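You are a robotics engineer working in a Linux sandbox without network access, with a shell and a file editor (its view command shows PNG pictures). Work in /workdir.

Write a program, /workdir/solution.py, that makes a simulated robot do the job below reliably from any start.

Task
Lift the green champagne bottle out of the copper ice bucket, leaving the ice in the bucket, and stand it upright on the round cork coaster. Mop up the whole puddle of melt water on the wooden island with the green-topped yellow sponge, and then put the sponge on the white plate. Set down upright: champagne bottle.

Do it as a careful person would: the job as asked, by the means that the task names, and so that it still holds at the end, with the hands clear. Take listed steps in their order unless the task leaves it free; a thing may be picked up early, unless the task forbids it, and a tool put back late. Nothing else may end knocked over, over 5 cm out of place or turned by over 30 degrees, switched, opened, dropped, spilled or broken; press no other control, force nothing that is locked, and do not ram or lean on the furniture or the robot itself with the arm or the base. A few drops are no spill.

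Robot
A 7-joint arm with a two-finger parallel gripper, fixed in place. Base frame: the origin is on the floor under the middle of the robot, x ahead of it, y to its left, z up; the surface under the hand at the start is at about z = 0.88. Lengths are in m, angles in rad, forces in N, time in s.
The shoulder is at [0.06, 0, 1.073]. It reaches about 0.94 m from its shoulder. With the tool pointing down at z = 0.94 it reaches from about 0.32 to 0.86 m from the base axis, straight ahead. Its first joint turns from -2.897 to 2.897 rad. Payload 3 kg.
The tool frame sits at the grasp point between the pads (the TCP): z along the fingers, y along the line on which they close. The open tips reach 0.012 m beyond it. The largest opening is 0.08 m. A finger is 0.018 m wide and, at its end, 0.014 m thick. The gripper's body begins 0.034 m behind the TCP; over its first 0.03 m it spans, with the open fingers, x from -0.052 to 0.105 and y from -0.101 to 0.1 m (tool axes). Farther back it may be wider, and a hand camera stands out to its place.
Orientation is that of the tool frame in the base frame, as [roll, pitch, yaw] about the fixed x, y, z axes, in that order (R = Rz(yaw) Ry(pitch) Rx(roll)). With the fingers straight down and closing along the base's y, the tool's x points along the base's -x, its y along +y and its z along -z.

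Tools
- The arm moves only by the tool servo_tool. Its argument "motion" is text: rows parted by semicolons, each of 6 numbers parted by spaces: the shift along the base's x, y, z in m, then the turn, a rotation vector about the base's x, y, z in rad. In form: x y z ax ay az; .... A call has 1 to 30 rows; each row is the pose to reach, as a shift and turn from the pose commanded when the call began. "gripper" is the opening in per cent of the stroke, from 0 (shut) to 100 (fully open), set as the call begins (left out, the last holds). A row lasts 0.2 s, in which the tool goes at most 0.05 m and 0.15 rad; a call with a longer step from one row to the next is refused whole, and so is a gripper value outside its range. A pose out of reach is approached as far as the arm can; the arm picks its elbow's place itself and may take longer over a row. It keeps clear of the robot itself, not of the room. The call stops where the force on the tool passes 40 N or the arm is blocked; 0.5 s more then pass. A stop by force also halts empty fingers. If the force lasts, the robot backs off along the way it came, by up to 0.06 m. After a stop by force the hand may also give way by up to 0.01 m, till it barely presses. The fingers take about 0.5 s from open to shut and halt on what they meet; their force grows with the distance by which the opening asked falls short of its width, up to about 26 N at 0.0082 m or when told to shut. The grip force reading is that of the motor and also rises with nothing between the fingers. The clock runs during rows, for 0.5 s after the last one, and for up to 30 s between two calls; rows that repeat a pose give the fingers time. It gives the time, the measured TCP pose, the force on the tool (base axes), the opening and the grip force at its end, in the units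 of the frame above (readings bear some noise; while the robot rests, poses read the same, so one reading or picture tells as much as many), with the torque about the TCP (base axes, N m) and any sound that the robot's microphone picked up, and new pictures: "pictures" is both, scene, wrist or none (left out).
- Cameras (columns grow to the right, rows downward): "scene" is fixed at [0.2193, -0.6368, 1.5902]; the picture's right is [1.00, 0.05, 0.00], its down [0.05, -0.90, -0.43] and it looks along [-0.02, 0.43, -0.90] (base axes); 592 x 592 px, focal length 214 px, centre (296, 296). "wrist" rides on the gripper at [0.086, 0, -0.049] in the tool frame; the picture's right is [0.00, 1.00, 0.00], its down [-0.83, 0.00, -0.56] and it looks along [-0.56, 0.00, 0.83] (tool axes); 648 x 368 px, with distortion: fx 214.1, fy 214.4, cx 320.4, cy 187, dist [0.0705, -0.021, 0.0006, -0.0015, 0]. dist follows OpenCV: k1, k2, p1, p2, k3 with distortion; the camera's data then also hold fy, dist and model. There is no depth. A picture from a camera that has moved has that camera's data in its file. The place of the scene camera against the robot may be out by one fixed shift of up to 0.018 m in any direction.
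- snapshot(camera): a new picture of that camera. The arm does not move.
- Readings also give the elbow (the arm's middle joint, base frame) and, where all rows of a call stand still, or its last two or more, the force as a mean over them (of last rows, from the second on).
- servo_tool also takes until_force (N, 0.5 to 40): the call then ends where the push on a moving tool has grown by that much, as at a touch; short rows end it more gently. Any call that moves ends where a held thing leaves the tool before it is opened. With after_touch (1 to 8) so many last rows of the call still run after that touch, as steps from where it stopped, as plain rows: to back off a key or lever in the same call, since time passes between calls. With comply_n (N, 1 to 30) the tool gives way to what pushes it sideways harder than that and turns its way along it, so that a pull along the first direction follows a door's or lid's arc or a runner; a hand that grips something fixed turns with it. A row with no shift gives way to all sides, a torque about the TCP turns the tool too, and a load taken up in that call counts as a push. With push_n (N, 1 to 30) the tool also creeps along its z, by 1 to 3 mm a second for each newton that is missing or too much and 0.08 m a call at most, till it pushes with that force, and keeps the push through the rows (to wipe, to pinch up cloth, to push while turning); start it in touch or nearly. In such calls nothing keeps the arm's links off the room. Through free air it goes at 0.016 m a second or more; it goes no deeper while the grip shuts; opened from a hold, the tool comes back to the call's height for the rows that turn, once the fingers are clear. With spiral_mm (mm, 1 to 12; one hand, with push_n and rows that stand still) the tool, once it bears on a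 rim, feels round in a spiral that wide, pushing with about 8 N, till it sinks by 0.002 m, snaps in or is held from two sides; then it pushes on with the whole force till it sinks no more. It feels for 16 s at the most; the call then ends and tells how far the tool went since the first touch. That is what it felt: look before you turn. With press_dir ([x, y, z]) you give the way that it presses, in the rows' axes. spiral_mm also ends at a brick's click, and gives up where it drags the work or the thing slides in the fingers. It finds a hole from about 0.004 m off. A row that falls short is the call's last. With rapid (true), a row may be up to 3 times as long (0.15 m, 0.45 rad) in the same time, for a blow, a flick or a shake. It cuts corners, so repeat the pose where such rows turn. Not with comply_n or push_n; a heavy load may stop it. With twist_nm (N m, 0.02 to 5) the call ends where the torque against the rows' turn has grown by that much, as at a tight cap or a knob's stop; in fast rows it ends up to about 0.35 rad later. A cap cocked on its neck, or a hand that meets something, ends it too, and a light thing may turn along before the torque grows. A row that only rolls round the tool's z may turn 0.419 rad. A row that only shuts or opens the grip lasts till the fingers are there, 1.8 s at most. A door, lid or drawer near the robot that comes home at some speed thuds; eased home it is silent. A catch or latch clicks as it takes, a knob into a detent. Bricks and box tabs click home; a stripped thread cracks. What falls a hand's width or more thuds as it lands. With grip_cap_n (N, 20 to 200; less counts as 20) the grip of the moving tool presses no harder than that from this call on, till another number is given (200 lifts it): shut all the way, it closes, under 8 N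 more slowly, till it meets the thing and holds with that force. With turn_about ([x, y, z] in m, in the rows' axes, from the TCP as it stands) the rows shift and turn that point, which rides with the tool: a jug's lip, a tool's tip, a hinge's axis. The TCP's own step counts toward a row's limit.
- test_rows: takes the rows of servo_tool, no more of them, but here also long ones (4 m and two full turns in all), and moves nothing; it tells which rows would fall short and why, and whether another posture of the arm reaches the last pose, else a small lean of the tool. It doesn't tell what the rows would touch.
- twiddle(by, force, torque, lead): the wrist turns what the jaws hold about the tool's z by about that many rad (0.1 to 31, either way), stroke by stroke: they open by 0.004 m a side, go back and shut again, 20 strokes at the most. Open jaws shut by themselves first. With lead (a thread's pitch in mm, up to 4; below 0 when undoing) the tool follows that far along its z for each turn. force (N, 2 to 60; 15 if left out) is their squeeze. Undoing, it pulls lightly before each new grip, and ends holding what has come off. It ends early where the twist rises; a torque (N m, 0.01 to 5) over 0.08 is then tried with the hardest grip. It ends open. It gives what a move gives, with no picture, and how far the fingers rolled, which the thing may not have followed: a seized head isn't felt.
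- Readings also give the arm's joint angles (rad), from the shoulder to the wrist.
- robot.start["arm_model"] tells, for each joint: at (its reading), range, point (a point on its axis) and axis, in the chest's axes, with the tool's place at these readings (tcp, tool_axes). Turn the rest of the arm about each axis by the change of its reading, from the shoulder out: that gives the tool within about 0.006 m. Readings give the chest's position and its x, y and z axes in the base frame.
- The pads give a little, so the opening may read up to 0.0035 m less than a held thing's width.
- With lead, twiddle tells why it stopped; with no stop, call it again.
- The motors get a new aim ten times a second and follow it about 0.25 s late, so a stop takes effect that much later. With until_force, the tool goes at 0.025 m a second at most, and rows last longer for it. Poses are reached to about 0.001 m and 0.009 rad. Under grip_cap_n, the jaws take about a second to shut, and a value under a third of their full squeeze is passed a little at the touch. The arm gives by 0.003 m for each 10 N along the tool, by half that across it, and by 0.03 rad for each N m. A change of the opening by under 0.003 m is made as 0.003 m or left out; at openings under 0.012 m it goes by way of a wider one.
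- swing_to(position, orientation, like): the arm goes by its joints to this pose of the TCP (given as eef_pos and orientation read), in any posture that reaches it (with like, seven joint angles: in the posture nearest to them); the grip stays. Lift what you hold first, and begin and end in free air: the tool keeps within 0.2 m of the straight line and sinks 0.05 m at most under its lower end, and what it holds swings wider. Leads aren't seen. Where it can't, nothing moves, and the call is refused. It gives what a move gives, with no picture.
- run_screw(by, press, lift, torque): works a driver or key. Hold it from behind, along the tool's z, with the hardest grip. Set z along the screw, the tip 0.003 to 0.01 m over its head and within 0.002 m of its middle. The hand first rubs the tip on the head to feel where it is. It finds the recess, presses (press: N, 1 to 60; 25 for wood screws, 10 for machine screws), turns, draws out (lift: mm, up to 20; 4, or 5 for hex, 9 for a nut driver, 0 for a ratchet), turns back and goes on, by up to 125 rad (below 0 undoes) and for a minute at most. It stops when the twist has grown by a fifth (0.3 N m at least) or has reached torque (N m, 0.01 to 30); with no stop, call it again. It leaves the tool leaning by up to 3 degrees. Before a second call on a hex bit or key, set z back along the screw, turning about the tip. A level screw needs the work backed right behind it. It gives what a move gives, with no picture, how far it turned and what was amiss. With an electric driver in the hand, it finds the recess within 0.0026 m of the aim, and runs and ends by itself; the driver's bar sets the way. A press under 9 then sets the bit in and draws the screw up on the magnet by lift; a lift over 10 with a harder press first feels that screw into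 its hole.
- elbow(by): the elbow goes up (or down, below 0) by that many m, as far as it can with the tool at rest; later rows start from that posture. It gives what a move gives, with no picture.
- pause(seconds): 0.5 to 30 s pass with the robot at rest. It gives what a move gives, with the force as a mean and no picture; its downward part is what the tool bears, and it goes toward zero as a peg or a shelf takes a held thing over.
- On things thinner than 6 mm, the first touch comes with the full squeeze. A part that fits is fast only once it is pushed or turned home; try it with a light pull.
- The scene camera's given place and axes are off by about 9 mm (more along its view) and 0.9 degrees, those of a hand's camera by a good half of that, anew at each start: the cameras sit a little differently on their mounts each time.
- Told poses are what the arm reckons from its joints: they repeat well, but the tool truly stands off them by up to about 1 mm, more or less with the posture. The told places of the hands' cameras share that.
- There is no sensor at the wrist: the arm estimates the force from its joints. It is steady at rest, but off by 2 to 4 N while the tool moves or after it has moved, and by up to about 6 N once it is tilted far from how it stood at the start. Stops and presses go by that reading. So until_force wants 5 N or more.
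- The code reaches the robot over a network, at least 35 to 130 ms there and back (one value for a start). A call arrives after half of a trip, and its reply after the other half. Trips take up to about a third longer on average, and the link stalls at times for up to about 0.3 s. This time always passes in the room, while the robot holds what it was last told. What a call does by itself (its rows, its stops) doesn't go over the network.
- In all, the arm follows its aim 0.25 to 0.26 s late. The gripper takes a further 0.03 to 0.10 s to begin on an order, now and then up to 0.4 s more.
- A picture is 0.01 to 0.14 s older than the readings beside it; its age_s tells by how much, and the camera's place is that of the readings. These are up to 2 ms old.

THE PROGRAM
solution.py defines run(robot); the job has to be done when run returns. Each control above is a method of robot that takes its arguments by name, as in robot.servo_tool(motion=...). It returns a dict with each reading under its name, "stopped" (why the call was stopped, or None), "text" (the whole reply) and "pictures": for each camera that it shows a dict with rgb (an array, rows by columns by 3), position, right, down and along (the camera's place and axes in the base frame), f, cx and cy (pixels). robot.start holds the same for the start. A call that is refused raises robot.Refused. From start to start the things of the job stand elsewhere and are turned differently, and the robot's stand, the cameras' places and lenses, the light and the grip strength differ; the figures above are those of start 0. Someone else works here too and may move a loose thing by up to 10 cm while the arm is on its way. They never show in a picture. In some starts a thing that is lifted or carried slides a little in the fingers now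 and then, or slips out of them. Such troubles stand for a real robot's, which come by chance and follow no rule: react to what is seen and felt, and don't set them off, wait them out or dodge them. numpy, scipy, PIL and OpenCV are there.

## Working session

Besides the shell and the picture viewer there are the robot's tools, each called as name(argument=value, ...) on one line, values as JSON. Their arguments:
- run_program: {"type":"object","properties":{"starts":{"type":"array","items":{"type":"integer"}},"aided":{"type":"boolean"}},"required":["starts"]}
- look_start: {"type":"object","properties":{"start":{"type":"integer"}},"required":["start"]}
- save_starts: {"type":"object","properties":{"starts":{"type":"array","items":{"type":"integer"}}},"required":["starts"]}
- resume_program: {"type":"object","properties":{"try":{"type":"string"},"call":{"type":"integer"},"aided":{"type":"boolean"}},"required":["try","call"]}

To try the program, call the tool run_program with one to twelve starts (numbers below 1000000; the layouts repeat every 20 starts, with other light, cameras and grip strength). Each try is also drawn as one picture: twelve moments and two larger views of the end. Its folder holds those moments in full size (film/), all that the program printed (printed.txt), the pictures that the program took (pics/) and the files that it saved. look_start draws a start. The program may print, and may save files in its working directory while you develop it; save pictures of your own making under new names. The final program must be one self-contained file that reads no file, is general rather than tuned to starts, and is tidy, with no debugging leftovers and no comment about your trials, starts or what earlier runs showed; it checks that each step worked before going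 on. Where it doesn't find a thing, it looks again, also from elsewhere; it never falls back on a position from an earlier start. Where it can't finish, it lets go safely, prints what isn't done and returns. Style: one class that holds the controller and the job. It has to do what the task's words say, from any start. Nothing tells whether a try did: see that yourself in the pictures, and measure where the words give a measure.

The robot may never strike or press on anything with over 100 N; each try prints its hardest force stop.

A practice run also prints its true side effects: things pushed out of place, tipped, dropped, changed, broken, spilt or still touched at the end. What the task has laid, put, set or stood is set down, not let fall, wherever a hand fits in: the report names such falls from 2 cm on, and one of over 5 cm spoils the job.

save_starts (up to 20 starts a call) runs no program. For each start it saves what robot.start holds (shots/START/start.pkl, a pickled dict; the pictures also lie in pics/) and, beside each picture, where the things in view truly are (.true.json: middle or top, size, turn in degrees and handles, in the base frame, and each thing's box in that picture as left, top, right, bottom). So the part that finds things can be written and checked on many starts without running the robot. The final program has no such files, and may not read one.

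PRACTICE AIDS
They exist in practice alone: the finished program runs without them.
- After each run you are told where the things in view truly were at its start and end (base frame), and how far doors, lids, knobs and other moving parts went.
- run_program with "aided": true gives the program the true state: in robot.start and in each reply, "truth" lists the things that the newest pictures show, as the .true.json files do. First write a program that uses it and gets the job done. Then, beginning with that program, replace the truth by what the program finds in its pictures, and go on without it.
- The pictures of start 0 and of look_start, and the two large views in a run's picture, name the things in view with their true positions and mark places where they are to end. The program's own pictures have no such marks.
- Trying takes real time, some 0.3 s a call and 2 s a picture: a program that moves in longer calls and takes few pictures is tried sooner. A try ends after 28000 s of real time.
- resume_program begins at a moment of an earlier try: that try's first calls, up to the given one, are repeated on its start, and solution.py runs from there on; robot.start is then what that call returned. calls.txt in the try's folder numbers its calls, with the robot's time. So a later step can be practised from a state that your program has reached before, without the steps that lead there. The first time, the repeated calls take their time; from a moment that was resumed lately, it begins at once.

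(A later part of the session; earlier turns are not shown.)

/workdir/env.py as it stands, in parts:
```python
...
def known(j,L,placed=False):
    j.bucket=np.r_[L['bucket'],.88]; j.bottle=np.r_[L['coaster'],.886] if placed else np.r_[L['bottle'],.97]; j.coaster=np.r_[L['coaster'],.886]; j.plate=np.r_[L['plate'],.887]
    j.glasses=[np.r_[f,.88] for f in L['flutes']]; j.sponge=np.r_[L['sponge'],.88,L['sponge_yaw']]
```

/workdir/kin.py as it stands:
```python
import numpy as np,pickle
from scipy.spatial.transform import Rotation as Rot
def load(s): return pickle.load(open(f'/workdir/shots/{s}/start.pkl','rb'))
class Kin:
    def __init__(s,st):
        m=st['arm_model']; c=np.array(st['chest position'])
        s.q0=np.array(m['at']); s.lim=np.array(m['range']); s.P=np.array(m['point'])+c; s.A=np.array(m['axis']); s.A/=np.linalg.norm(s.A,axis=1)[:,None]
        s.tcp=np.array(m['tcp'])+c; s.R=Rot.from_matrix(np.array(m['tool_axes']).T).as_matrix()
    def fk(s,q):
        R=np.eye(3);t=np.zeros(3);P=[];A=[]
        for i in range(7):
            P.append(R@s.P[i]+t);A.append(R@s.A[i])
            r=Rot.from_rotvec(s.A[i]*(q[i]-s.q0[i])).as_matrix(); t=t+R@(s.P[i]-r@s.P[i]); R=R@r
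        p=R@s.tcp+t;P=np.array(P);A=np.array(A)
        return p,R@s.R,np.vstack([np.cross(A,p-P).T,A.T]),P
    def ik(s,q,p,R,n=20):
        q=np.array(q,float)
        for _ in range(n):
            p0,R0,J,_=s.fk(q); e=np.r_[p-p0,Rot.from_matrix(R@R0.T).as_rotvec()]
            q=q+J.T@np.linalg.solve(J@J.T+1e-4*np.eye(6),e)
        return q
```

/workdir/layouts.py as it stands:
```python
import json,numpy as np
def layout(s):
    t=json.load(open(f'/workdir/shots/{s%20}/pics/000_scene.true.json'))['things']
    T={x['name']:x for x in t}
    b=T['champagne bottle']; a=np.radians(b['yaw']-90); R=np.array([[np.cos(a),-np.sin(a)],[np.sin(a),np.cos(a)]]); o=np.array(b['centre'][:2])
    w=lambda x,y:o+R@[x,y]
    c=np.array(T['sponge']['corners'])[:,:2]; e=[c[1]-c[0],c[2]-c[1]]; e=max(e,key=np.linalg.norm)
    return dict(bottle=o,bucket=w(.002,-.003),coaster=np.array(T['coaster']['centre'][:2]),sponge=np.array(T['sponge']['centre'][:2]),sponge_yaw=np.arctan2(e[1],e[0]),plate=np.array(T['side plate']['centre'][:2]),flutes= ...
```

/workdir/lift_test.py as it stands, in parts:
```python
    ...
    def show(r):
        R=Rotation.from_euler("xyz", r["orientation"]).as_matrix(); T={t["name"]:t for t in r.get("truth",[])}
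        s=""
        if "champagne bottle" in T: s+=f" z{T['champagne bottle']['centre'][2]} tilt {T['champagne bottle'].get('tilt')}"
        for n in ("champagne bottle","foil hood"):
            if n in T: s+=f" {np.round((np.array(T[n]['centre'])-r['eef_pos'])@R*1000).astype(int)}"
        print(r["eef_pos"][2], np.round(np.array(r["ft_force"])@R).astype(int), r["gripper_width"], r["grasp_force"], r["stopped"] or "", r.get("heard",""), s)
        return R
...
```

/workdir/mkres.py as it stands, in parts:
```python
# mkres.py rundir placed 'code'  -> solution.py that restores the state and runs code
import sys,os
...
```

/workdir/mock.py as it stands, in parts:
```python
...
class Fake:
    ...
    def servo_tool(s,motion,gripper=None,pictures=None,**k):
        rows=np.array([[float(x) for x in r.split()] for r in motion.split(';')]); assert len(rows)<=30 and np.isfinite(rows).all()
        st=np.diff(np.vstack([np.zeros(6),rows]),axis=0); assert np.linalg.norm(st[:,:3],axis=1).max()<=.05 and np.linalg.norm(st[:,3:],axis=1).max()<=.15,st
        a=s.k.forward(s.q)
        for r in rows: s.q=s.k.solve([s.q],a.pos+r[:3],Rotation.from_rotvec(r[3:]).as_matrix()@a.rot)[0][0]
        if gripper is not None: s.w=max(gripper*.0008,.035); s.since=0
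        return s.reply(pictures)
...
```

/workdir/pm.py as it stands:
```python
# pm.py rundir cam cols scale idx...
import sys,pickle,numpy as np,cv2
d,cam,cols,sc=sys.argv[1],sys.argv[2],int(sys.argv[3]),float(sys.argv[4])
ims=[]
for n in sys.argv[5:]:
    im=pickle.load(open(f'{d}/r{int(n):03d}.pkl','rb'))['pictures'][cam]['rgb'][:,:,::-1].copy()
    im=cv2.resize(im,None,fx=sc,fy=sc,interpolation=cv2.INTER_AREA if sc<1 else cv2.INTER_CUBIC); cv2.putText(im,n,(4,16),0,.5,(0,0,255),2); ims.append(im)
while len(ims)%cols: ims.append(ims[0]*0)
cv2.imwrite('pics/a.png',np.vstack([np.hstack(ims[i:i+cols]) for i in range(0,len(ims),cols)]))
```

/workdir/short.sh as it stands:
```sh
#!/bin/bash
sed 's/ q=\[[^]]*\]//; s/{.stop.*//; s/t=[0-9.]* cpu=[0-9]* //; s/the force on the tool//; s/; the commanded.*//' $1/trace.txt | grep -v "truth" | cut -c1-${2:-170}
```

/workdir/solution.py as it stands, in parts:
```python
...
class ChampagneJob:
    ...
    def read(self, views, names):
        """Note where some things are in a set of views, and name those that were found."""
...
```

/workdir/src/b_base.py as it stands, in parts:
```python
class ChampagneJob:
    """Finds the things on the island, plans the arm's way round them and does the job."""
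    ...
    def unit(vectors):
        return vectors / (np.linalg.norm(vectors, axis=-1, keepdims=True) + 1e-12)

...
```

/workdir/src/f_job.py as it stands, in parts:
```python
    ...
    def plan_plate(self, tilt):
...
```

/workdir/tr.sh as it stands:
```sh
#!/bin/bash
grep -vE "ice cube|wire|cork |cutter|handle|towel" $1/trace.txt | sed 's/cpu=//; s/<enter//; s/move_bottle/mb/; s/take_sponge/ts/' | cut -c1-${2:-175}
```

View /workdir/runs/035_start73005/film.png

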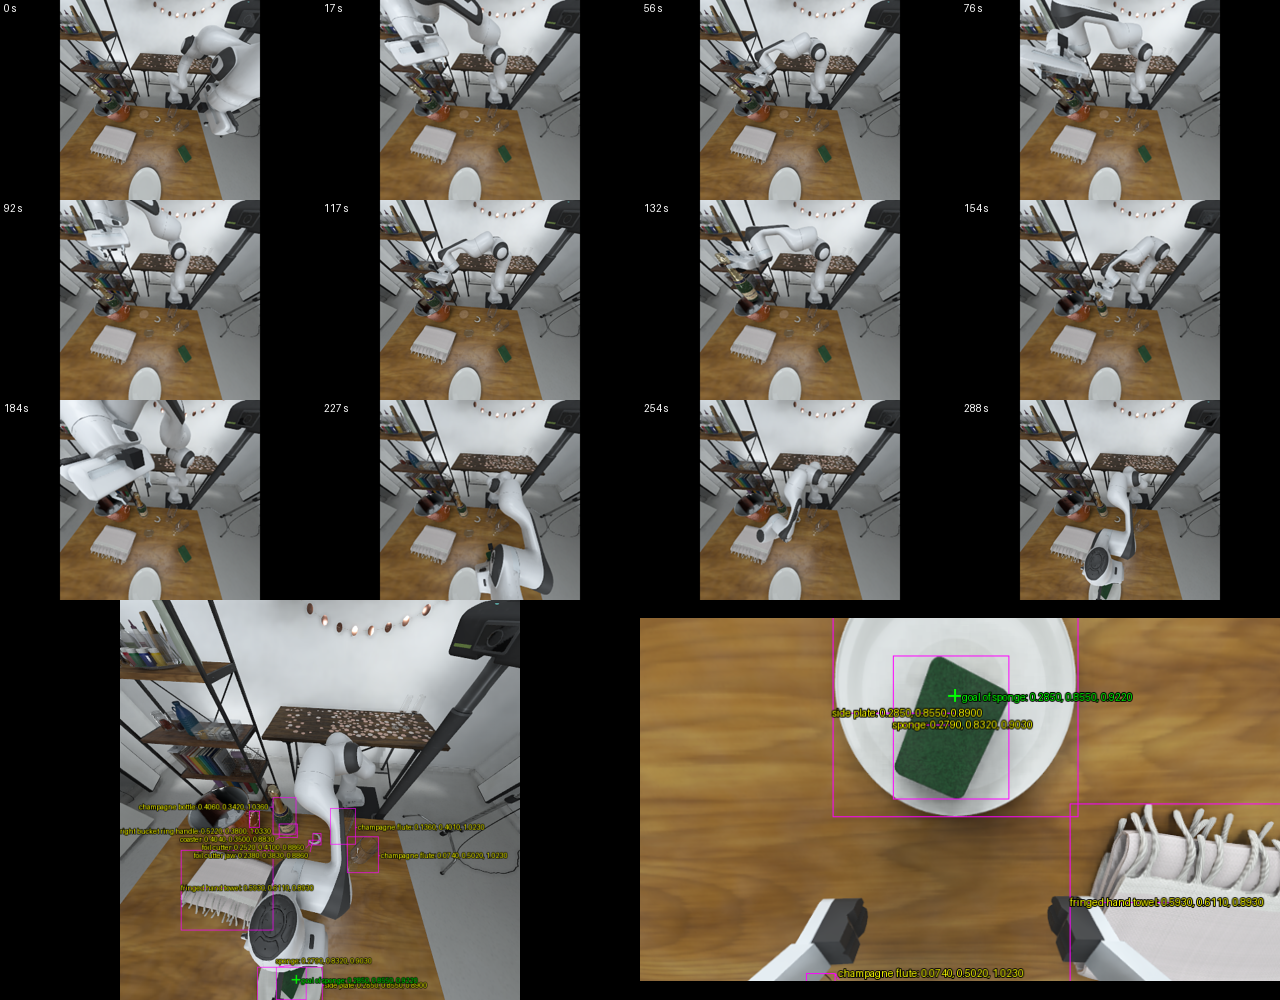

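```bash
cd /workdir && cat lift_test.py | head -40; ./short.sh runs/035_start46013 150 | grep -E "move_bottle|reach|set_down|leave_b|found bottle|bottle seen" | grep -vE "swing|look|set_down<"; ls runs | sed 's/_start.*//' | uniq -c | tr '\n' ' '
```

```text
import numpy as np
from scipy.spatial.transform import Rotation
def run(robot):
    def show(r):
        R=Rotation.from_euler("xyz", r["orientation"]).as_matrix(); T={t["name"]:t for t in r.get("truth",[])}
        s=""
        if "champagne bottle" in T: s+=f" z{T['champagne bottle']['centre'][2]} tilt {T['champagne bottle'].get('tilt')}"
        for n in ("champagne bottle","foil hood"):
            if n in T: s+=f" {np.round((np.array(T[n]['centre'])-r['eef_pos'])@R*1000).astype(int)}"
        print(r["eef_pos"][2], np.round(np.array(r["ft_force"])@R).astype(int), r["gripper_width"], r["grasp_force"], r["stopped"] or "", r.get("heard",""), s)
        return R
    R=show(robot.servo_tool(motion="0 0 0 0 0 0",pictures="wrist"))
    f=R[:,2]*[1,1,0]
    move=np.r_[-0.0409*f+[0,0,0.0277],0.16*np.cross(f,[0,0,1])]
    for k in range(8):
        show(robot.servo_tool(motion=";".join(" ".join(map(str,move*s/16)) for s in (1,2)),pictures="wrist"))
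found bottle [0.59, 0.421, 0.97]
bottle seen [0.59075804 0.42023178 0.97      ]
  [23] glide<move_bottle p=[0.5882 0.44 1.1937] F=[-2.8 -4.0 -2.2] w=0.0799 g=0.0 room=0.033  
  [24] grip<move_bottle p=[0.5881 0.4399 1.1934] F=[-2.4 -2.8 -2.4] w=0.036 g=36.0 room=0.034  
  [25] glide<move_bottle p=[0.5932 0.4008 1.2211] F=[-2.9 -2.3 -18.4] w=0.035 g=36.1 room=0.048  
  [26] glide<set_down p=[0.5926 0.3991 1.2083] F=[-2.5 -2.6 -19.0] w=0.035 g=36.0 room=0.036  
  [27] glide<set_down p=[0.5893 0.4303 1.1974] F=[-2.7 -2.6 -17.8] w=0.0347 g=35.9 room=0.037  
  [31] grip<leave_bottle p=[0.5891 0.4312 1.1959] F=[-2.9 -2.9 -3.3] w=0.0799 g=0.1 room=0.036  
  [32] glide<leave_bottle p=[0.5934 0.3955 1.1977] F=[-2.3 -1.9 -2.8] w=0.0799 g=0.0 room=0.038  
  [33] glide<leave_bottle p=[0.5949 0.3808 1.3649] F=[-2.8 -3.2 -4.6] w=0.0799 g=0.0 room=0.118  
found bottle [0.596, 0.426, 0.97]
bottle seen [0.59749204 0.4255134  0.97      ]
  [53] glide<move_bottle p=[0.595 0.4451 1.1946] F=[-2.5 -2.4 -2.1] w=0.0799 g=0.0 room=0.034  
  [54] grip<move_bottle p=[0.5949 0.4455 1.1945] F=[-2.5 -3.0 -2.8] w=0.0356 g=35.5 room=0.035  
  [55] glide<move_bottle p=[0.5991 0.4052 1.2209] F=[-3.7 -1.7 -19.1] w=0.0356 g=35.5 room=0.047  
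  [56] glide<set_down p=[0.5995 0.4046 1.2076] F=[-2.7 -3.6 -18.9] w=0.0356 g=35.9 room=0.034  
  [57] glide<set_down p=[0.5953 0.4363 1.1968] F=[-3.8 -2.8 -18.5] w=0.0353 g=36.3 room=0.037  
  [61] grip<leave_bottle p=[0.5951 0.4361 1.1954] F=[-2.2 -1.8 -2.6] w=0.0799 g=0.0 room=0.035  
  [62] glide<leave_bottle p=[0.599 0.4006 1.198] F=[-3.7 -2.3 -1.5] w=0.0799 g=0.0 room=0.038  
  [63] glide<leave_bottle p=[0.6 0.386 1.3648] F=[-2.1 -2.2 -5.1] w=0.0799 g=0.1 room=0.118  
found bottle [0.596, 0.425, 0.97]
bottle seen [0.59724102 0.42365267 0.97      ]
  [85] glide<move_bottle p=[0.5955 0.4441 1.1942] F=[-3.2 -4.2 -1.1] w=0.0799 g=0.2 room=0.034  
  [86] grip<move_bottle p=[0.5951 0.444 1.1941] F=[-3.1 -4.9 -3.6] w=0.036 g=36.1 room=0.033  
  [87] glide<move_bottle p=[0.5989 0.4031 1.2208] F=[-3.4 -2.2 -18.0] w=0.036 g=36.1 room=0.048  
  [88] glide<reach p=[0.5981 0.4039 1.3856] F=[-3.5 -0.8 -18.5] w=0.036 g=35.6 room=0.129  
  [89] glide<reach p=[0.3158 0.4213 1.3864] F=[-2.2 -0.3 -18.6] w=0.036 g=36.1 room=0.070  
  [90] glide<reach p=[0.3158 0.4224 1.1692] F=[-3.2 -1.8 -19.2] w=0.036 g=36.7 room=0.061  
  [91] glide<reach p=[0.3168 0.4218 1.1237] F=[-2.9 -1.6 -18.4] w=0.036 g=35.6 room=0.045  
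  [93] glide<set_down p=[0.3157 0.4212 1.1241] F=[-3.4 -2.2 -18.6] w=0.036 g=35.9 room=0.046  
  [94] glide<set_down p=[0.3139 0.4532 1.113] F=[-3.0 -1.4 -18.0] w=0.0356 g=36.1 room=0.040  
  [97] grip<leave_bottle p=[0.3137 0.4537 1.1131] F=[-3.1 -1.5 -2.4] w=0.0799 g=0.0 room=0.040  
  [98] glide<leave_bottle p=[0.3166 0.4182 1.1149] F=[-3.3 -2.9 -3.3] w=0.0799 g=0.2 room=0.046  
  [99] glide<leave_bottle p=[0.3183 0.404 1.2808] F=[-3.3 -1.8 -3.3] w=0.0799 g=0.0 room=0.077  
found bottle [0.315, 0.45, 0.886]
      2 002       1 003       1 004       1 005       3 006       1 007       1 008       1 009       5 010       1 011       1 012       1 013       1 014       3 015       2 016       1 017       1 018      10 019       8 020       4 021       1 022       8 023       1 024       1 025       1 026      11 027       1 028       1 029       1 030       1 031       1 032       3 033      12 034      12 035 
```

```bash
cd /workdir && python - <<'E'
s=open('lift_test.py').read()
s=s.replace('''    f=R[:,2]''','''    show(robot.servo_tool(motion=";".join(["0 0 0 0 0 0"]*5),gripper=0,pictures="wrist"))
    f=R[:,2]''')
open('solution.py','w').write(s)
E
python - <<'E'
import json,glob
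for t in json.load(open(glob.glob('/workdir/shots/0/pics/*wrist*true.json')[0])):
    if isinstance(t,dict) and ('bottle' in t['name'] or 'hood' in t['name'] or 'cork' in t['name'] or 'wire' in t['name']): print(t)
E
```

```text
(no output)
```

resume_program(try="034_start403", call=22, aided=true)

```text
start 403: the program ran to its end; ended at 76 s after 10 calls; force stops 0; side effects: champagne is still touched; picture: runs/036_start403/film.png
truly, at the start (base frame, m): champagne bottle middle [0.54, 0.37, 1.12], turned 180.0 degrees; coaster middle [0.317, 0.36, 0.883], turned -45.0 degrees; sponge middle [0.035, 0.654, 0.896]; side plate middle [0.014, 0.873, 0.89], turned 16.0 degrees; champagne flute middle [0.036, 0.401, 1.023], turned 180.0 degrees; right bucket ring handle middle [0.422, 0.38, 1.033], turned to 0.1 degrees (shut 0.0, open 150.0); foil hood middle [0.539, 0.375, 1.273], turned 180.0 degrees; champagne flute middle [-0.026, 0.502, 1.023], turned 180.0 degrees; foil cutter jaw middle [0.138, 0.384, 0.886], turned to -0.0 degrees (shut 0.0, open 22.0); foil cutter middle [0.152, 0.41, 0.886], turned -20.0 degrees; ice cube middle [0.478, 0.36, 0.948], turned -79.0 degrees; ice cube middle [0.487, 0.404, 0.944], turned -115.0 degrees; ice cube middle [0.501, 0.328, 0.948], turned -79.0 degrees
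truly, at the end (base frame, m): champagne bottle middle [0.521, 0.362, 1.127], turned -171.0 degrees; coaster middle [0.317, 0.36, 0.883], turned -45.0 degrees; sponge middle [0.035, 0.654, 0.896]; side plate middle [0.014, 0.873, 0.89], turned 16.0 degrees; foil hood middle [0.511, 0.364, 1.279], turned -171.0 degrees; copper ice bucket middle [0.544, 0.372, 0.993], turned 176.0 degrees; ice cube middle [0.55, 0.393, 0.948], turned -80.0 degrees; ice cube middle [0.505, 0.416, 0.944], turned -103.0 degrees; ice cube middle [0.609, 0.378, 0.948], turned -157.0 degrees; ice cube middle [0.551, 0.435, 0.937], turned 169.0 degrees; ice cube middle [0.592, 0.412, 0.937], turned 29.0 degrees; ice cube middle [0.546, 0.421, 0.901], turned 132.0 degrees; fringed hand towel middle [0.493, 0.611, 0.893], its own corners [[0.656, 0.712, 0.882], [0.656, 0.708, 0.886], [0.648, 0.698, 0.894], [0.649, 0.7, 0.898]], 15% lying open
truly, parts that move: right bucket ring handle turns from 0 (shut) to 150 (open) degrees: 0.1 at the start, 0.1 to 0.1 on the way, 0.1 at the end; foil cutter jaw turns from 0 (shut) to 22 (open) degrees: -0 at the start, -0 to -0 on the way, -0 at the end; wire cage loop turns from 0 (shut) to 1080 (open) degrees: 0 at the start, 0 to 0 on the way, 0 at the end
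1.1945 [ 3  0 -4] 0.08 0.1    z1.12 tilt 0 [-74   0 -13] [ 79  -5 -12]
1.1948 [ 6 -1 -3] 0.0357 42.1    z1.12 tilt 0 [-75   1 -13] [ 78  -4 -12]
1.195 [-4 -1 -1] 0.0357 41.9    z1.12 tilt 1 [-75   0 -13] [ 78  -4 -12]
1.1976 [-11   1  -3] 0.0352 42.1    z1.122 tilt 3 [-75   0 -13] [ 77  -4 -13]
1.2041 [-13   0  -3] 0.0345 42.2    z1.128 tilt 5 [-75  -1 -13] [ 77  -3 -15]
1.2072 [-13   0  -2] 0.0345 42.2    z1.131 tilt 6 [-75  -1 -13] [ 77  -3 -15]
1.2148 [ 5  1 -2] 0.0354 42.1    z1.12 tilt 0 [-94   0 -15] [58 -5  2]
1.2149 [-4  0 -2] 0.0354 41.9    z1.12 tilt 1 [-94   1 -15] [58 -5  2]
1.2176 [-13   0  -4] 0.0354 42.3    z1.123 tilt 2 [-93   1 -15] [59 -5  1]
1.222 [-12   1  -4] 0.0354 42.2    z1.127 tilt 3 [-94   0 -15] [58 -5  1]
```

```bash
cd /workdir && for d in 027_start300 027_start303 027_start318 027_start317 023_start214 035_start73005 023_start211; do echo $d $(grep "grip<move_bottle" runs/$d/trace.txt | grep -v "w=0.0[78]" | cut -c1-7); done; cat > solution.py <<'E'
import numpy as np
from scipy.spatial.transform import Rotation
def run(robot):
    def show(r):
        R=Rotation.from_euler("xyz", r["orientation"]).as_matrix(); T={t["name"]:t for t in r.get("truth",[])}
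        s=""
        if "champagne bottle" in T: s+=f" z{T['champagne bottle']['centre'][2]} tilt {T['champagne bottle'].get('tilt')}"
        for n in ("champagne bottle","foil hood"):
            if n in T: s+=f" {np.round((np.array(T[n]['centre'])-r['eef_pos'])@R*1000).astype(int)}"
        print(r["time_s"],r["eef_pos"][2], r["ft_force"], r["gripper_width"], r["grasp_force"], (r["stopped"] or "")[:40], r.get("heard",""), s)
        return R,np.array(r["eef_pos"])
    R,p0=show(robot.servo_tool(motion=";".join(["0 0 0 0 0 0"]*5),gripper=0,pictures="wrist"))
    f=R[:,2]*[1,1,0]
    move=np.r_[-0.0409*f+[0,0,0.0277],0.16*np.cross(f,[0,0,1])]
    def rows(m,n):
        t=np.linspace(0,1,n+1)[1:]; return ";".join(" ".join(map(str,m*s)) for s in np.r_[t*t*(3-2*t),1])
    _,p=show(robot.servo_tool(motion=rows(move*.3,6)))
    show(robot.servo_tool(motion=rows(np.r_[p0+move[:3]-p,.7*move[3:]],13),until_force=9,pictures="wrist"))
E
```

```text
027_start300 [23]
027_start303 [24]
027_start318 [25]
027_start317 [23] [56]
023_start214 [22] [58]
035_start73005 [22] [49]
023_start211 [21]
```

resume_program(try="034_start403", call=22, aided=true)

```text
start 403: the program ran to its end; ended at 72 s after 3 calls; force stops 0; side effects: champagne is still touched; picture: runs/037_start403/film.png
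truly, at the start (base frame, m): champagne bottle middle [0.54, 0.37, 1.12], turned 180.0 degrees; coaster middle [0.317, 0.36, 0.883], turned -45.0 degrees; sponge middle [0.035, 0.654, 0.896]; side plate middle [0.014, 0.873, 0.89], turned 16.0 degrees; champagne flute middle [0.036, 0.401, 1.023], turned 180.0 degrees; right bucket ring handle middle [0.422, 0.38, 1.033], turned to 0.1 degrees (shut 0.0, open 150.0); foil hood middle [0.539, 0.375, 1.273], turned 180.0 degrees; champagne flute middle [-0.026, 0.502, 1.023], turned 180.0 degrees; foil cutter jaw middle [0.138, 0.384, 0.886], turned to -0.0 degrees (shut 0.0, open 22.0); foil cutter middle [0.152, 0.41, 0.886], turned -20.0 degrees; ice cube middle [0.478, 0.36, 0.948], turned -79.0 degrees; ice cube middle [0.487, 0.404, 0.944], turned -115.0 degrees; ice cube middle [0.501, 0.328, 0.948], turned -79.0 degrees
truly, at the end (base frame, m): champagne bottle middle [0.519, 0.362, 1.148], turned 178.0 degrees; coaster middle [0.317, 0.36, 0.883], turned -45.0 degrees; sponge middle [0.035, 0.654, 0.896]; side plate middle [0.014, 0.873, 0.89], turned 16.0 degrees; champagne cork middle [0.494, 0.351, 1.294], turned 178.0 degrees; wire cage loop middle [0.475, 0.352, 1.291], turned to 0.0 degrees (shut 0.0, open 1080.0); foil hood middle [0.492, 0.355, 1.299], turned 178.0 degrees; wire cork cage middle [0.493, 0.351, 1.299], turned 178.0 degrees; copper ice bucket middle [0.544, 0.372, 0.993], turned 176.0 degrees; ice cube middle [0.487, 0.404, 0.944], turned -115.0 degrees; ice cube middle [0.609, 0.378, 0.948], turned -156.0 degrees; ice cube middle [0.552, 0.434, 0.937], turned 169.0 degrees; ice cube middle [0.592, 0.411, 0.937], turned 29.0 degrees; ice cube middle [0.524, 0.388, 0.905], turned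 -143.0 degrees; ice cube middle [0.503, 0.416, 0.905], turned -143.0 degrees; ice cube middle [0.546, 0.421, 0.901], turned 132.0 degrees
truly, parts that move: right bucket ring handle turns from 0 (shut) to 150 (open) degrees: 0.1 at the start, 0.1 to 0.1 on the way, 0.1 at the end; foil cutter jaw turns from 0 (shut) to 22 (open) degrees: -0 at the start, -0 to -0 on the way, -0 at the end; wire cage loop turns from 0 (shut) to 1080 (open) degrees: 0 at the start, 0 to 0 on the way, 0 at the end
66.9 1.1946 [-3.3, 0.1, 5.0] 0.0354 41.8    z1.12 tilt 0 [-75   1 -12] [ 78  -4 -12]
68.9 1.1987 [-1.7, 0.0, -13.9] 0.034 42.1    z1.123 tilt 5 [-75  -1 -12] [ 77  -4 -16]
72.3 1.225 [-2.2, -1.8, -13.9] 0.034 42.0    z1.148 tilt 11 [-76   0 -13] [ 78  -3 -16]
```

resume_program(try="035_start73005", call=48, aided=true)

```text
start 73005: the program ran to its end; ended at 128 s after 3 calls; force stops 0; side effects: champagne is still touched; picture: runs/038_start73005/film.png
truly, at the start (base frame, m): champagne bottle middle [0.64, 0.37, 1.12], turned 180.0 degrees; coaster middle [0.404, 0.35, 0.883], turned 96.0 degrees; sponge middle [0.014, 0.658, 0.896]; side plate middle [0.285, 0.855, 0.89], turned 75.0 degrees; champagne flute middle [0.074, 0.502, 1.023], turned 180.0 degrees; champagne flute middle [0.136, 0.401, 1.023], turned 180.0 degrees
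truly, at the end (base frame, m): champagne bottle middle [0.629, 0.326, 1.12], turned 170.0 degrees; coaster middle [0.404, 0.35, 0.883], turned 96.0 degrees; sponge middle [0.014, 0.658, 0.896]; side plate middle [0.285, 0.855, 0.89], turned 75.0 degrees; champagne cork middle [0.629, 0.314, 1.269], turned 170.0 degrees; foil hood middle [0.629, 0.319, 1.273], turned 170.0 degrees; wire cork cage middle [0.629, 0.314, 1.273], turned 170.0 degrees; right bucket ring handle middle [0.522, 0.38, 1.033], turned to 0.1 degrees (shut 0.0, open 150.0); copper ice bucket middle [0.644, 0.372, 0.993], turned 176.0 degrees; ice cube middle [0.671, 0.362, 0.948], turned -78.0 degrees; ice cube middle [0.708, 0.378, 0.948], turned -155.0 degrees; fringed hand towel middle [0.593, 0.611, 0.893], its own corners [[0.756, 0.712, 0.882], [0.756, 0.708, 0.886], [0.748, 0.698, 0.894], [0.749, 0.7, 0.898]], 15% lying open
truly, parts that move: right bucket ring handle turns from 0 (shut) to 150 (open) degrees: 0.1 at the start, 0.1 to 0.1 on the way, 0.1 at the end; wire cage stem turns from 0 (shut) to 90 (open) degrees: 0 at the start, 0 to 0 on the way, 0 at the end; wire cage loop turns from 0 (shut) to 1080 (open) degrees: 0 at the start, 0 to 0 on the way, 0 at the end
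123.8 1.1939 [-4.2, 0.4, 1.4] 0.0343 23.9    z1.12 tilt 1 [-74   0 -12] [ 79  -2 -10]
125.8 1.2051 [-2.8, 2.0, 4.5] 0.0363 24.2    z1.12 tilt 1 [-85  -2 -12] [68 -2 -1]
128.2 1.2093 [-3.2, 0.1, -3.8] 0.032 23.4 stopped in row 9: the force on the tool    z1.12 tilt 5 [-88  -2 -17] [65  0 -7]
```

resume_program(try="027_start303", call=23, aided=true)

```text
start 303: the program ran to its end; ended at 80 s after 3 calls; force stops 0; side effects: champagne is still touched; picture: runs/039_start303/film.png
truly, at the start (base frame, m): champagne bottle middle [0.54, 0.37, 1.12], turned -180.0 degrees; coaster middle [0.317, 0.36, 0.883], turned -45.0 degrees; sponge middle [0.035, 0.654, 0.896]; side plate middle [0.014, 0.873, 0.89], turned 16.0 degrees; champagne flute middle [0.035, 0.401, 1.023], turned -180.0 degrees; champagne flute middle [-0.027, 0.502, 1.023], turned -180.0 degrees; foil cutter middle [0.152, 0.41, 0.886], turned -20.0 degrees; foil cutter jaw middle [0.138, 0.384, 0.886], turned to -0.0 degrees (shut 0.0, open 22.0); right bucket ring handle middle [0.422, 0.38, 1.033], turned to 0.1 degrees (shut 0.0, open 150.0)
truly, at the end (base frame, m): champagne bottle middle [0.521, 0.367, 1.12], turned -170.0 degrees; coaster middle [0.317, 0.36, 0.883], turned -45.0 degrees; sponge middle [0.035, 0.654, 0.896]; side plate middle [0.014, 0.873, 0.89], turned 16.0 degrees; champagne cork middle [0.513, 0.365, 1.269], turned -170.0 degrees; foil hood middle [0.511, 0.37, 1.273], turned -170.0 degrees; wire cork cage middle [0.512, 0.365, 1.273], turned -170.0 degrees; right bucket ring handle middle [0.422, 0.38, 1.033], turned to 0.1 degrees (shut 0.0, open 150.0); copper ice bucket middle [0.543, 0.372, 0.993], turned 176.0 degrees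; ice cube middle [0.553, 0.392, 0.948], turned -83.0 degrees; ice cube middle [0.573, 0.356, 0.948], turned -80.0 degrees; ice cube middle [0.475, 0.369, 0.949], turned -87.0 degrees; ice cube middle [0.608, 0.377, 0.948], turned -154.0 degrees; ice cube middle [0.553, 0.433, 0.937], turned 169.0 degrees; ice cube middle [0.593, 0.411, 0.937], turned 31.0 degrees; fringed hand towel middle [0.493, 0.612, 0.893], its own corners [[0.656, 0.713, 0.882], [0.656, 0.708, 0.886], [0.648, 0.699, 0.894], [0.648, 0.7, 0.898]], 15% lying open
truly, parts that move: foil cutter jaw turns from 0 (shut) to 22 (open) degrees: -0 at the start, -0 to -0 on the way, -0 at the end; right bucket ring handle turns from 0 (shut) to 150 (open) degrees: 0.1 at the start, 0.1 to 0.1 on the way, 0.1 at the end
75.1 1.1948 [-5.6, -5.4, -0.2] 0.0335 33.1    z1.12 tilt 0 [-75   0 -13] [ 78  -6 -16]
77.2 1.2 [-2.5, -4.3, -19.6] 0.0335 33.1    z1.124 tilt 4 [-75   0 -14] [ 78  -5 -16]
79.8 1.2168 [-3.6, -1.7, -5.7] 0.032 33.3 stopped in row 10: the force on the tool   z1.12 tilt 3 [-95   0 -20] [58 -6 -9]
```

resume_program(try="027_start318", call=24, aided=true)

```text
start 318: the program ran to its end; ended at 46 s after 3 calls; force stops 0; side effects: champagne is still touched; picture: runs/040_start318/film.png
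truly, at the start (base frame, m): champagne bottle middle [0.64, 0.37, 1.12], turned -180.0 degrees; coaster middle [0.412, 0.375, 0.883], turned 108.0 degrees; sponge middle [0.008, 0.735, 0.896]; side plate middle [0.236, 0.885, 0.89], turned -171.0 degrees; champagne flute middle [0.135, 0.401, 1.023], turned -180.0 degrees; foil hood middle [0.639, 0.376, 1.273], turned -180.0 degrees; right bucket ring handle middle [0.522, 0.38, 1.033], turned to 0.1 degrees (shut 0.0, open 150.0); champagne flute middle [0.073, 0.502, 1.023], turned -180.0 degrees
truly, at the end (base frame, m): champagne bottle middle [0.638, 0.362, 1.12], turned -178.0 degrees; coaster middle [0.412, 0.375, 0.883], turned 108.0 degrees; sponge middle [0.008, 0.735, 0.896]; side plate middle [0.236, 0.885, 0.89], turned -171.0 degrees; foil hood middle [0.636, 0.364, 1.273], turned -178.0 degrees; right bucket ring handle middle [0.522, 0.38, 1.033], turned to 0.1 degrees (shut 0.0, open 150.0); copper ice bucket middle [0.643, 0.372, 0.993], turned 176.0 degrees; fringed hand towel middle [0.593, 0.612, 0.893], its own corners [[0.756, 0.713, 0.882], [0.756, 0.708, 0.886], [0.748, 0.699, 0.894], [0.748, 0.7, 0.898]], 15% lying open
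truly, parts that move: right bucket ring handle turns from 0 (shut) to 150 (open) degrees: 0.1 at the start, 0.1 to 0.1 on the way, 0.1 at the end
40.9 1.1938 [-2.3, -0.3, 0.1] 0.036 25.9    z1.12 tilt 0 [-74   0 -13] [79 -4 -9]
43.5 1.2045 [-3.5, 0.8, 2.7] 0.0372 27.8    z1.12 tilt 0 [-84   0 -12] [69 -3  1]
45.6 1.2052 [-1.3, 1.2, -8.4] 0.0372 26.5 stopped in row 7: the force on the tool    z1.12 tilt 1 [-84   1 -13] [68 -4  3]
```

```bash
cd /workdir && grep -l "pop" runs/*/printed.txt runs/*/trace.txt 2>/dev/null; for d in runs/003* runs/004* runs/005* runs/007* runs/008* runs/009*; do echo == $d; (cat $d/printed.txt; cat $d/trace.txt 2>/dev/null) | grep -vE "ice cube|truth" | grep -E "w=0.0[23]|0\.0[23][0-9][0-9] " | cut -c1-170 | head -7; done
```

```text
runs/004_start4/printed.txt
runs/006_start14/printed.txt
runs/006_start15/printed.txt
runs/006_start4/printed.txt
runs/014_start9/printed.txt
runs/024_start214/printed.txt
runs/035_start73005/printed.txt
runs/006_start14/trace.txt
runs/006_start15/trace.txt
runs/006_start4/trace.txt
runs/010_start2/trace.txt
runs/014_start9/trace.txt
runs/017_start13/trace.txt
runs/023_start214/trace.txt
runs/035_start73005/trace.txt
== runs/003_start19
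== runs/004_start4
  [17] t=27.0 cpu=1 send<grip<run p=[0.679, -0.0847, 1.2279] F=[0.0, 0.5, 2.7] T=[0.05, 0.1, -0.06] w=0.0345 g=21.9 q=[-0.23, 0.2, 0.46, 1.74, -1.35, 1.61, -1.19]  {'mean
  [18] t=27.9 cpu=1 send<snap<now p=[0.679, -0.0847, 1.2279] F=[0.0, 0.6, 2.7] T=[0.07, 0.09, -0.07] w=0.0345 g=21.8 q=[-0.23, 0.2, 0.46, 1.74, -1.35, 1.61, -1.19]  {'mea
  [19] t=29.7 cpu=1 send<glide<run p=[0.6794, -0.0851, 1.2448] F=[-0.5, 0.1, -13.4] T=[0.06, 0.05, 0.21] w=0.0322 g=21.9 q=[-0.22, 0.19, 0.46, 1.72, -1.36, 1.63, -1.23]  
  [20] t=30.5 cpu=1 send<snap<now p=[0.6794, -0.0852, 1.2451] F=[-0.4, 0.1, -13.3] T=[0.06, 0.05, 0.2] w=0.032 g=21.3 q=[-0.22, 0.19, 0.46, 1.72, -1.36, 1.63, -1.23]  {'m
  [21] t=34.5 cpu=1 send<glide<run p=[0.6785, -0.085, 1.4114] F=[-1.2, 0.9, -13.1] T=[0.14, 0.02, 0.2] w=0.0317 g=21.1 q=[-0.16, 0.2, 0.44, 1.34, -1.39, 1.74, -1.57]  {'h
  [22] t=35.4 cpu=1 send<snap<now p=[0.6786, -0.085, 1.4111] F=[-1.4, 0.9, -13.0] T=[0.14, 0.05, 0.2] w=0.0317 g=21.2 q=[-0.16, 0.2, 0.44, 1.34, -1.39, 1.74, -1.57]  {'me
  [23] t=39.4 cpu=1 send<glide<run p=[0.4552, 0.0579, 1.4084] F=[0.6, 0.6, -13.6] T=[0.02, -0.16, 0.08] w=0.0317 g=21.4 q=[0.08, 0.24, 0.56, 1.22, -1.24, 2.83, -1.17]  
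== runs/005_start4
1.2281 [-0.1, 0.6, 2.8] 0.0345 22.1   
1.229 [-0.2, 0.4, -6.7] 0.0343 22.1   [0.679, -0.085, 1.12]
1.2316 [-0.4, 0.3, -8.9] 0.0334 22.0   [0.679, -0.085, 1.12]
1.235 [-0.1, 0.1, -7.1] 0.0329 21.9   [0.679, -0.085, 1.12]
1.2378 [-0.1, 0.4, -7.7] 0.0324 21.8   [0.679, -0.084, 1.12]
1.2411 [0.0, -0.1, -7.9] 0.0322 22.2   [0.679, -0.084, 1.12]
== runs/007_start14
d 0 [ 0.3 -2.  -0.3] [ 0.1 -1.6 -0.3] 0.0344 ([0.715, -0.12, 1.12], 0)
1.2265 -4.1 0.0344   | 1.2266 -13.2 0.0344   | 1.2296 -12.9 0.0335   | 1.2307 -15.4 0.0335   | ([0.716, -0.12, 1.12], 0)
d 0.008 [ 0.1 -3.   0.5] [ 0.4 -3.2  0.3] 0.0338 ([0.716, -0.12, 1.12], 0)
1.2272 -7.8 0.0338   | 1.2278 -15.6 0.0338   | 1.2301 -16.5 0.0338   | 1.2319 -16.8 0.0338   | ([0.718, -0.118, 1.124], 1)
d 0.012 [ 0.  -2.  -1.6] [ 1.3 -0.7 -1.7] 0.0257 ([0.717, -0.119, 1.12], 0)
1.227 -6.4 0.0257   | 1.2273 -12.6 0.0257   | 1.2297 -14.6 0.0257   | 1.2339 -15.3 0.0257   | ([0.717, -0.119, 1.127], 0)
d 0.015 [ 0.5 -2.  -0.6] [ 1.6 -0.6  1.1] 0.0264 ([0.715, -0.119, 1.12], 0)
== runs/008_start14
  [2] t=18.3 cpu=1 send<grip<run p=[0.7233, -0.1086, 1.2282] F=[0.2, -1.8, 1.6] T=[0.01, 0.01, 0.13] w=0.026 g=22.0 q=[0.63, 0.61, -1.36, 1.84, 2.1, 1.85, 1.22]  {'mean f
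  [3] t=19.1 cpu=1 send<bt<run p=[0.7233, -0.1086, 1.2282] F=[0.1, -1.8, 1.8] T=[0.01, 0.04, 0.12] w=0.026 g=22.2 q=[0.63, 0.61, -1.36, 1.84, 2.1, 1.85, 1.22]  {'mean for
== runs/009_start14
0.01 [ 0.7238 -0.1091  1.2394] 0.0242  ([0.716, -0.12, 1.278], 1)
0.04 [ 0.7236 -0.1087  1.2391] 0.0242  ([0.716, -0.12, 1.278], 1)
[ 0.7236 -0.1088  1.2392] 0.0242 ([0.716, -0.12, 1.278], 1)
z 1.22 [-0.7 -2.8 -0.9] [ 0.6 -2.1 -0.5] 0.0276 [ 0.7226 -0.1098  1.2191] ([0.716, -0.119, 1.273], 0)
[ 0.7235 -0.1107  1.2301] 0.0276 ([0.716, -0.121, 1.284], 1)
0.01 [ 0.7226 -0.1102  1.2318] 0.0248  ([0.715, -0.12, 1.273], 0)
0.04 [ 0.7227 -0.1103  1.2341] 0.0242  ([0.715, -0.121, 1.273], 1)
```

```bash
cd /workdir && ./tr.sh runs/035_start64017 190 | sed -n '/^rooms/,$p' | grep -vE "genexpr|scores|share|swing|<mop|look_from|   sponge 0.9|^enter 0.[01][5-9]" | sed 's/t=[0-9.]* [0-9]* //' | tail -32; python pm.py runs/035_start64017 wrist 2 1 $(ls runs/035_start64017/r*.pkl | tail -2 | sed 's/.*\/r//; s/.pkl//')
```

```text
  [68] look<holds_sponge p=[0.3189 0.5833 0.9622] F=[2.1 0.0 -1.8] w=0.037 g=7.5 q=[1.29 0.76 -0.43 1.29 0.7 1.74 0.56] room=0.070  
  [87] look<holds_sponge p=[0.32 0.5832 0.9602] F=[2.5 -1.1 -1.5] w=0.037 g=7.2 q=[1.28 0.76 -0.41 1.29 0.7 1.74 0.57] room=0.069  
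  [89] look<peek p=[0.3971 0.628 1.029] F=[0.9 -1.3 -0.2] w=0.037 g=7.3 q=[1.17 0.8 -0.24 0.96 0.29 1.65 0.42] room=0.076  
  [91] look<peek p=[0.2876 0.6715 1.0361] F=[0.3 -0.6 -1.4] w=0.037 g=7.3 q=[1.22 0.78 0.14 0.97 -0.26 1.65 -0.56] room=0.060  
   drops 0 0.019
  [92] look<holds_sponge p=[0.2876 0.6715 1.036] F=[0.3 -0.7 -1.3] w=0.037 g=7.7 q=[1.22 0.78 0.14 0.97 -0.26 1.65 -0.56] room=0.060  
enter 0.024 [ 0.706  0.065 -0.042 -0.015 -0.019] [ 2.07  1.43 -1.29  0.87  0.75  0.85 -2.39]
  [98] look<put_sponge_away p=[0.1346 0.8697 0.966] F=[-2.0 -0.3 0.2] w=0.037 g=7.0 q=[2.07 1.41 -1.26 0.87 0.72 0.84 -2.38] room=0.033  
plate seen [0.15387916 0.88141412 0.887     ]
  [99] glide<put_sponge_away p=[0.1339 0.87 0.9174] F=[-0.7 0.1 3.1] w=0.0371 g=8.2 q=[2.05 1.48 -1.23 0.85 0.7 0.79 -2.34] room=0.030  
  [100] look<put_sponge_away p=[0.1341 0.8699 0.9172] F=[-0.8 0.1 3.0] w=0.0371 g=7.4 q=[2.05 1.48 -1.23 0.85 0.7 0.79 -2.34] room=0.030  
plate seen None
  [101] glide<put_sponge_away p=[0.1349 0.8698 0.9651] F=[-1.8 -0.9 0.1] w=0.037 g=7.1 q=[2.06 1.4 -1.23 0.87 0.67 0.83 -2.36] room=0.031  
enter 0.102 [-0.001 -0.     0.004 -0.004] [ 1.14  0.03 -0.02  1.08  0.01  2.12  0.05]
found bucket [0.643, 0.421, 0.88]
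found bottle [0.414, 0.371, 0.886]
found glasses [[0.074, 0.553, 0.88], [0.136, 0.452, 0.88]]
found coaster None
found plate [0.148, 0.955, 0.887]
found sponge None
  [118] look<holds_sponge p=[0.2737 0.5059 1.4116] F=[1.1 -0.3 -0.5] w=0.037 g=7.6 q=[1.22 0.11 -0.34 1.17 0.72 1.88 1.67] room=0.071  
enter 0.009 [ 1.27  0.2  -0.07 -0.05 -0.02] [ 2.06  1.6  -1.5   0.86  1.57  0.59 -3.26]
  [123] look<put_sponge_away p=[0.1234 0.907 0.9708] F=[-0.8 -0.1 1.2] w=0.037 g=6.7 q=[2.05 1.55 -1.4 0.86 1.46 0.55 -3.26] room=0.023  
plate seen [0.14781456 0.95339988 0.887     ]
  [124] glide<put_sponge_away p=[0.1248 0.9069 0.9214] F=[-0.4 0.5 3.4] w=0.037 g=7.5 q=[1.99 1.53 -1.17 0.81 1.21 0.41 -3.18] room=0.010  
  [125] look<put_sponge_away p=[0.1248 0.9069 0.9215] F=[-0.5 0.3 3.5] w=0.037 g=7.7 q=[1.99 1.53 -1.17 0.81 1.21 0.41 -3.18] room=0.010  
plate seen [0.14781724 0.9532301  0.887     ]
  [126] grip<lay_sponge p=[0.1244 0.9068 0.9212] F=[-1.6 -0.7 0.9] w=0.0799 g=0.0 q=[2.0 1.53 -1.16 0.82 1.21 0.4 -3.18] room=0.011  
  [127] glide<lay_sponge p=[0.1241 0.9069 0.9715] F=[-1.1 -0.8 1.0] w=0.0799 g=0.1 q=[2.02 1.43 -1.15 0.88 1.18 0.44 -3.22] room=0.016  
  [132] look<peek p=[0.1385 0.8341 1.083] F=[0.1 0.0 0.8] w=0.0799 g=0.0 q=[1.4 0.82 0.14 0.93 -0.12 1.01 -3.12] room=0.053  
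plate seen [0.14869538 0.95658879 0.887     ]
   sponge 0.8869999999999845 [0.0948 0.067 ] [0.13  0.912]
```

View /workdir/pics/a.png

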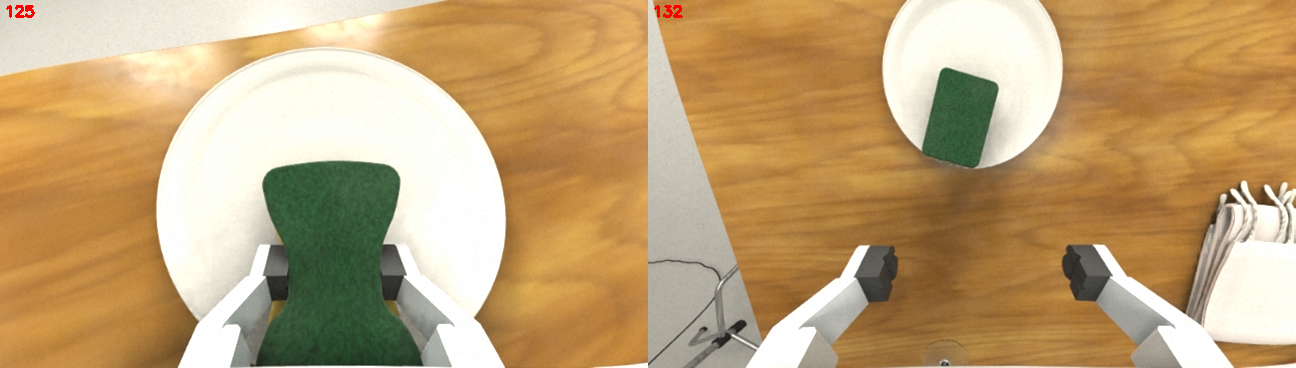

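```bash
cd /workdir && cat > t14.py <<'E'
from env import *
from multiprocessing import Pool
def one(a):
    s,d=a
    r0=pickle.load(open(f'shots/{s}/start.pkl','rb')); j=ChampagneJob(SimpleNamespace(start=r0)); L=layout(s); known(j,L,True)
    j.plate[:2]+=d*j.unit(j.plate[:2]-j.shoulder[:2])
    out=f'{s:2d} r={np.linalg.norm(j.plate[:2]-j.shoulder[:2]):.3f} '
    for t in (.4,.5,.6,.7,.85,1.0):
        p=j.plan_plate(t)
        out+=f'| {t}: {1000*p.room:.0f} '+(f'off {1000*np.hypot(*p.choice[3:]):.0f} ' if p.room>-1 else '')
    return out
with Pool(2) as p:
    for o in p.imap(one,[(17,.072),(19,.07),(11,.08),(0,.05),(2,.05),(9,.06),(14,.06),(12,.05),(13,.05),(7,.1)]): print(o,flush=True)
E
OMP_NUM_THREADS=1 OPENBLAS_NUM_THREADS=1 timeout 570 python t14.py; grep -h "^rooms" runs/035_start64017/trace.txt
```

```text
17 r=0.960 | 0.4: -1000 | 0.5: -15 off 54 | 0.6: -6 off 54 | 0.7: 1 off 54 | 0.85: 3 off 54 | 1.0: 7 off 54 
19 r=0.955 | 0.4: -1000 | 0.5: -5 off 48 | 0.6: 7 off 47 | 0.7: 1 off 40 | 0.85: 9 off 49 | 1.0: 7 off 42 
11 r=0.948 | 0.4: 3 off 49 | 0.5: 0 off 33 | 0.6: 6 off 48 | 0.7: 2 off 50 | 0.85: 9 off 41 | 1.0: 3 off 34 
 0 r=0.953 | 0.4: 9 off 50 | 0.5: 9 off 41 | 0.6: 8 off 43 | 0.7: 8 off 40 | 0.85: 10 off 45 | 1.0: 8 off 45 
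 2 r=0.953 | 0.4: -25 off 51 | 0.5: -5 off 53 | 0.6: 9 off 53 | 0.7: 9 off 50 | 0.85: 8 off 50 | 1.0: 8 off 49 
 9 r=0.957 | 0.4: -1000 | 0.5: -17 off 54 | 0.6: -8 off 51 | 0.7: -7 off 50 | 0.85: -7 off 49 | 1.0: -7 off 50 
14 r=0.963 | 0.4: -1000 | 0.5: -25 off 53 | 0.6: -22 off 50 | 0.7: -21 off 54 | 0.85: -19 off 54 | 1.0: -20 off 54 
12 r=0.961 | 0.4: -1000 | 0.5: -18 off 54 | 0.6: 17 off 51 | 0.7: 21 off 51 | 0.85: 17 off 47 | 1.0: 18 off 50 
13 r=0.962 | 0.4: -1000 | 0.5: 8 off 50 | 0.6: 8 off 47 | 0.7: 8 off 44 | 0.85: 7 off 42 | 1.0: 6 off 43 
 7 r=0.947 | 0.4: 7 off 51 | 0.5: 6 off 42 | 0.6: 5 off 34 | 0.7: 4 off 35 | 0.85: 3 off 33 | 1.0: 3 off 29 
rooms 0.5 [0.047 0.044 0.022]
rooms 0.6 [0.054 0.043 0.023]
rooms 0.4 [0.04  0.041 0.019]
rooms 0.7 [0.055 0.04  0.025]
```

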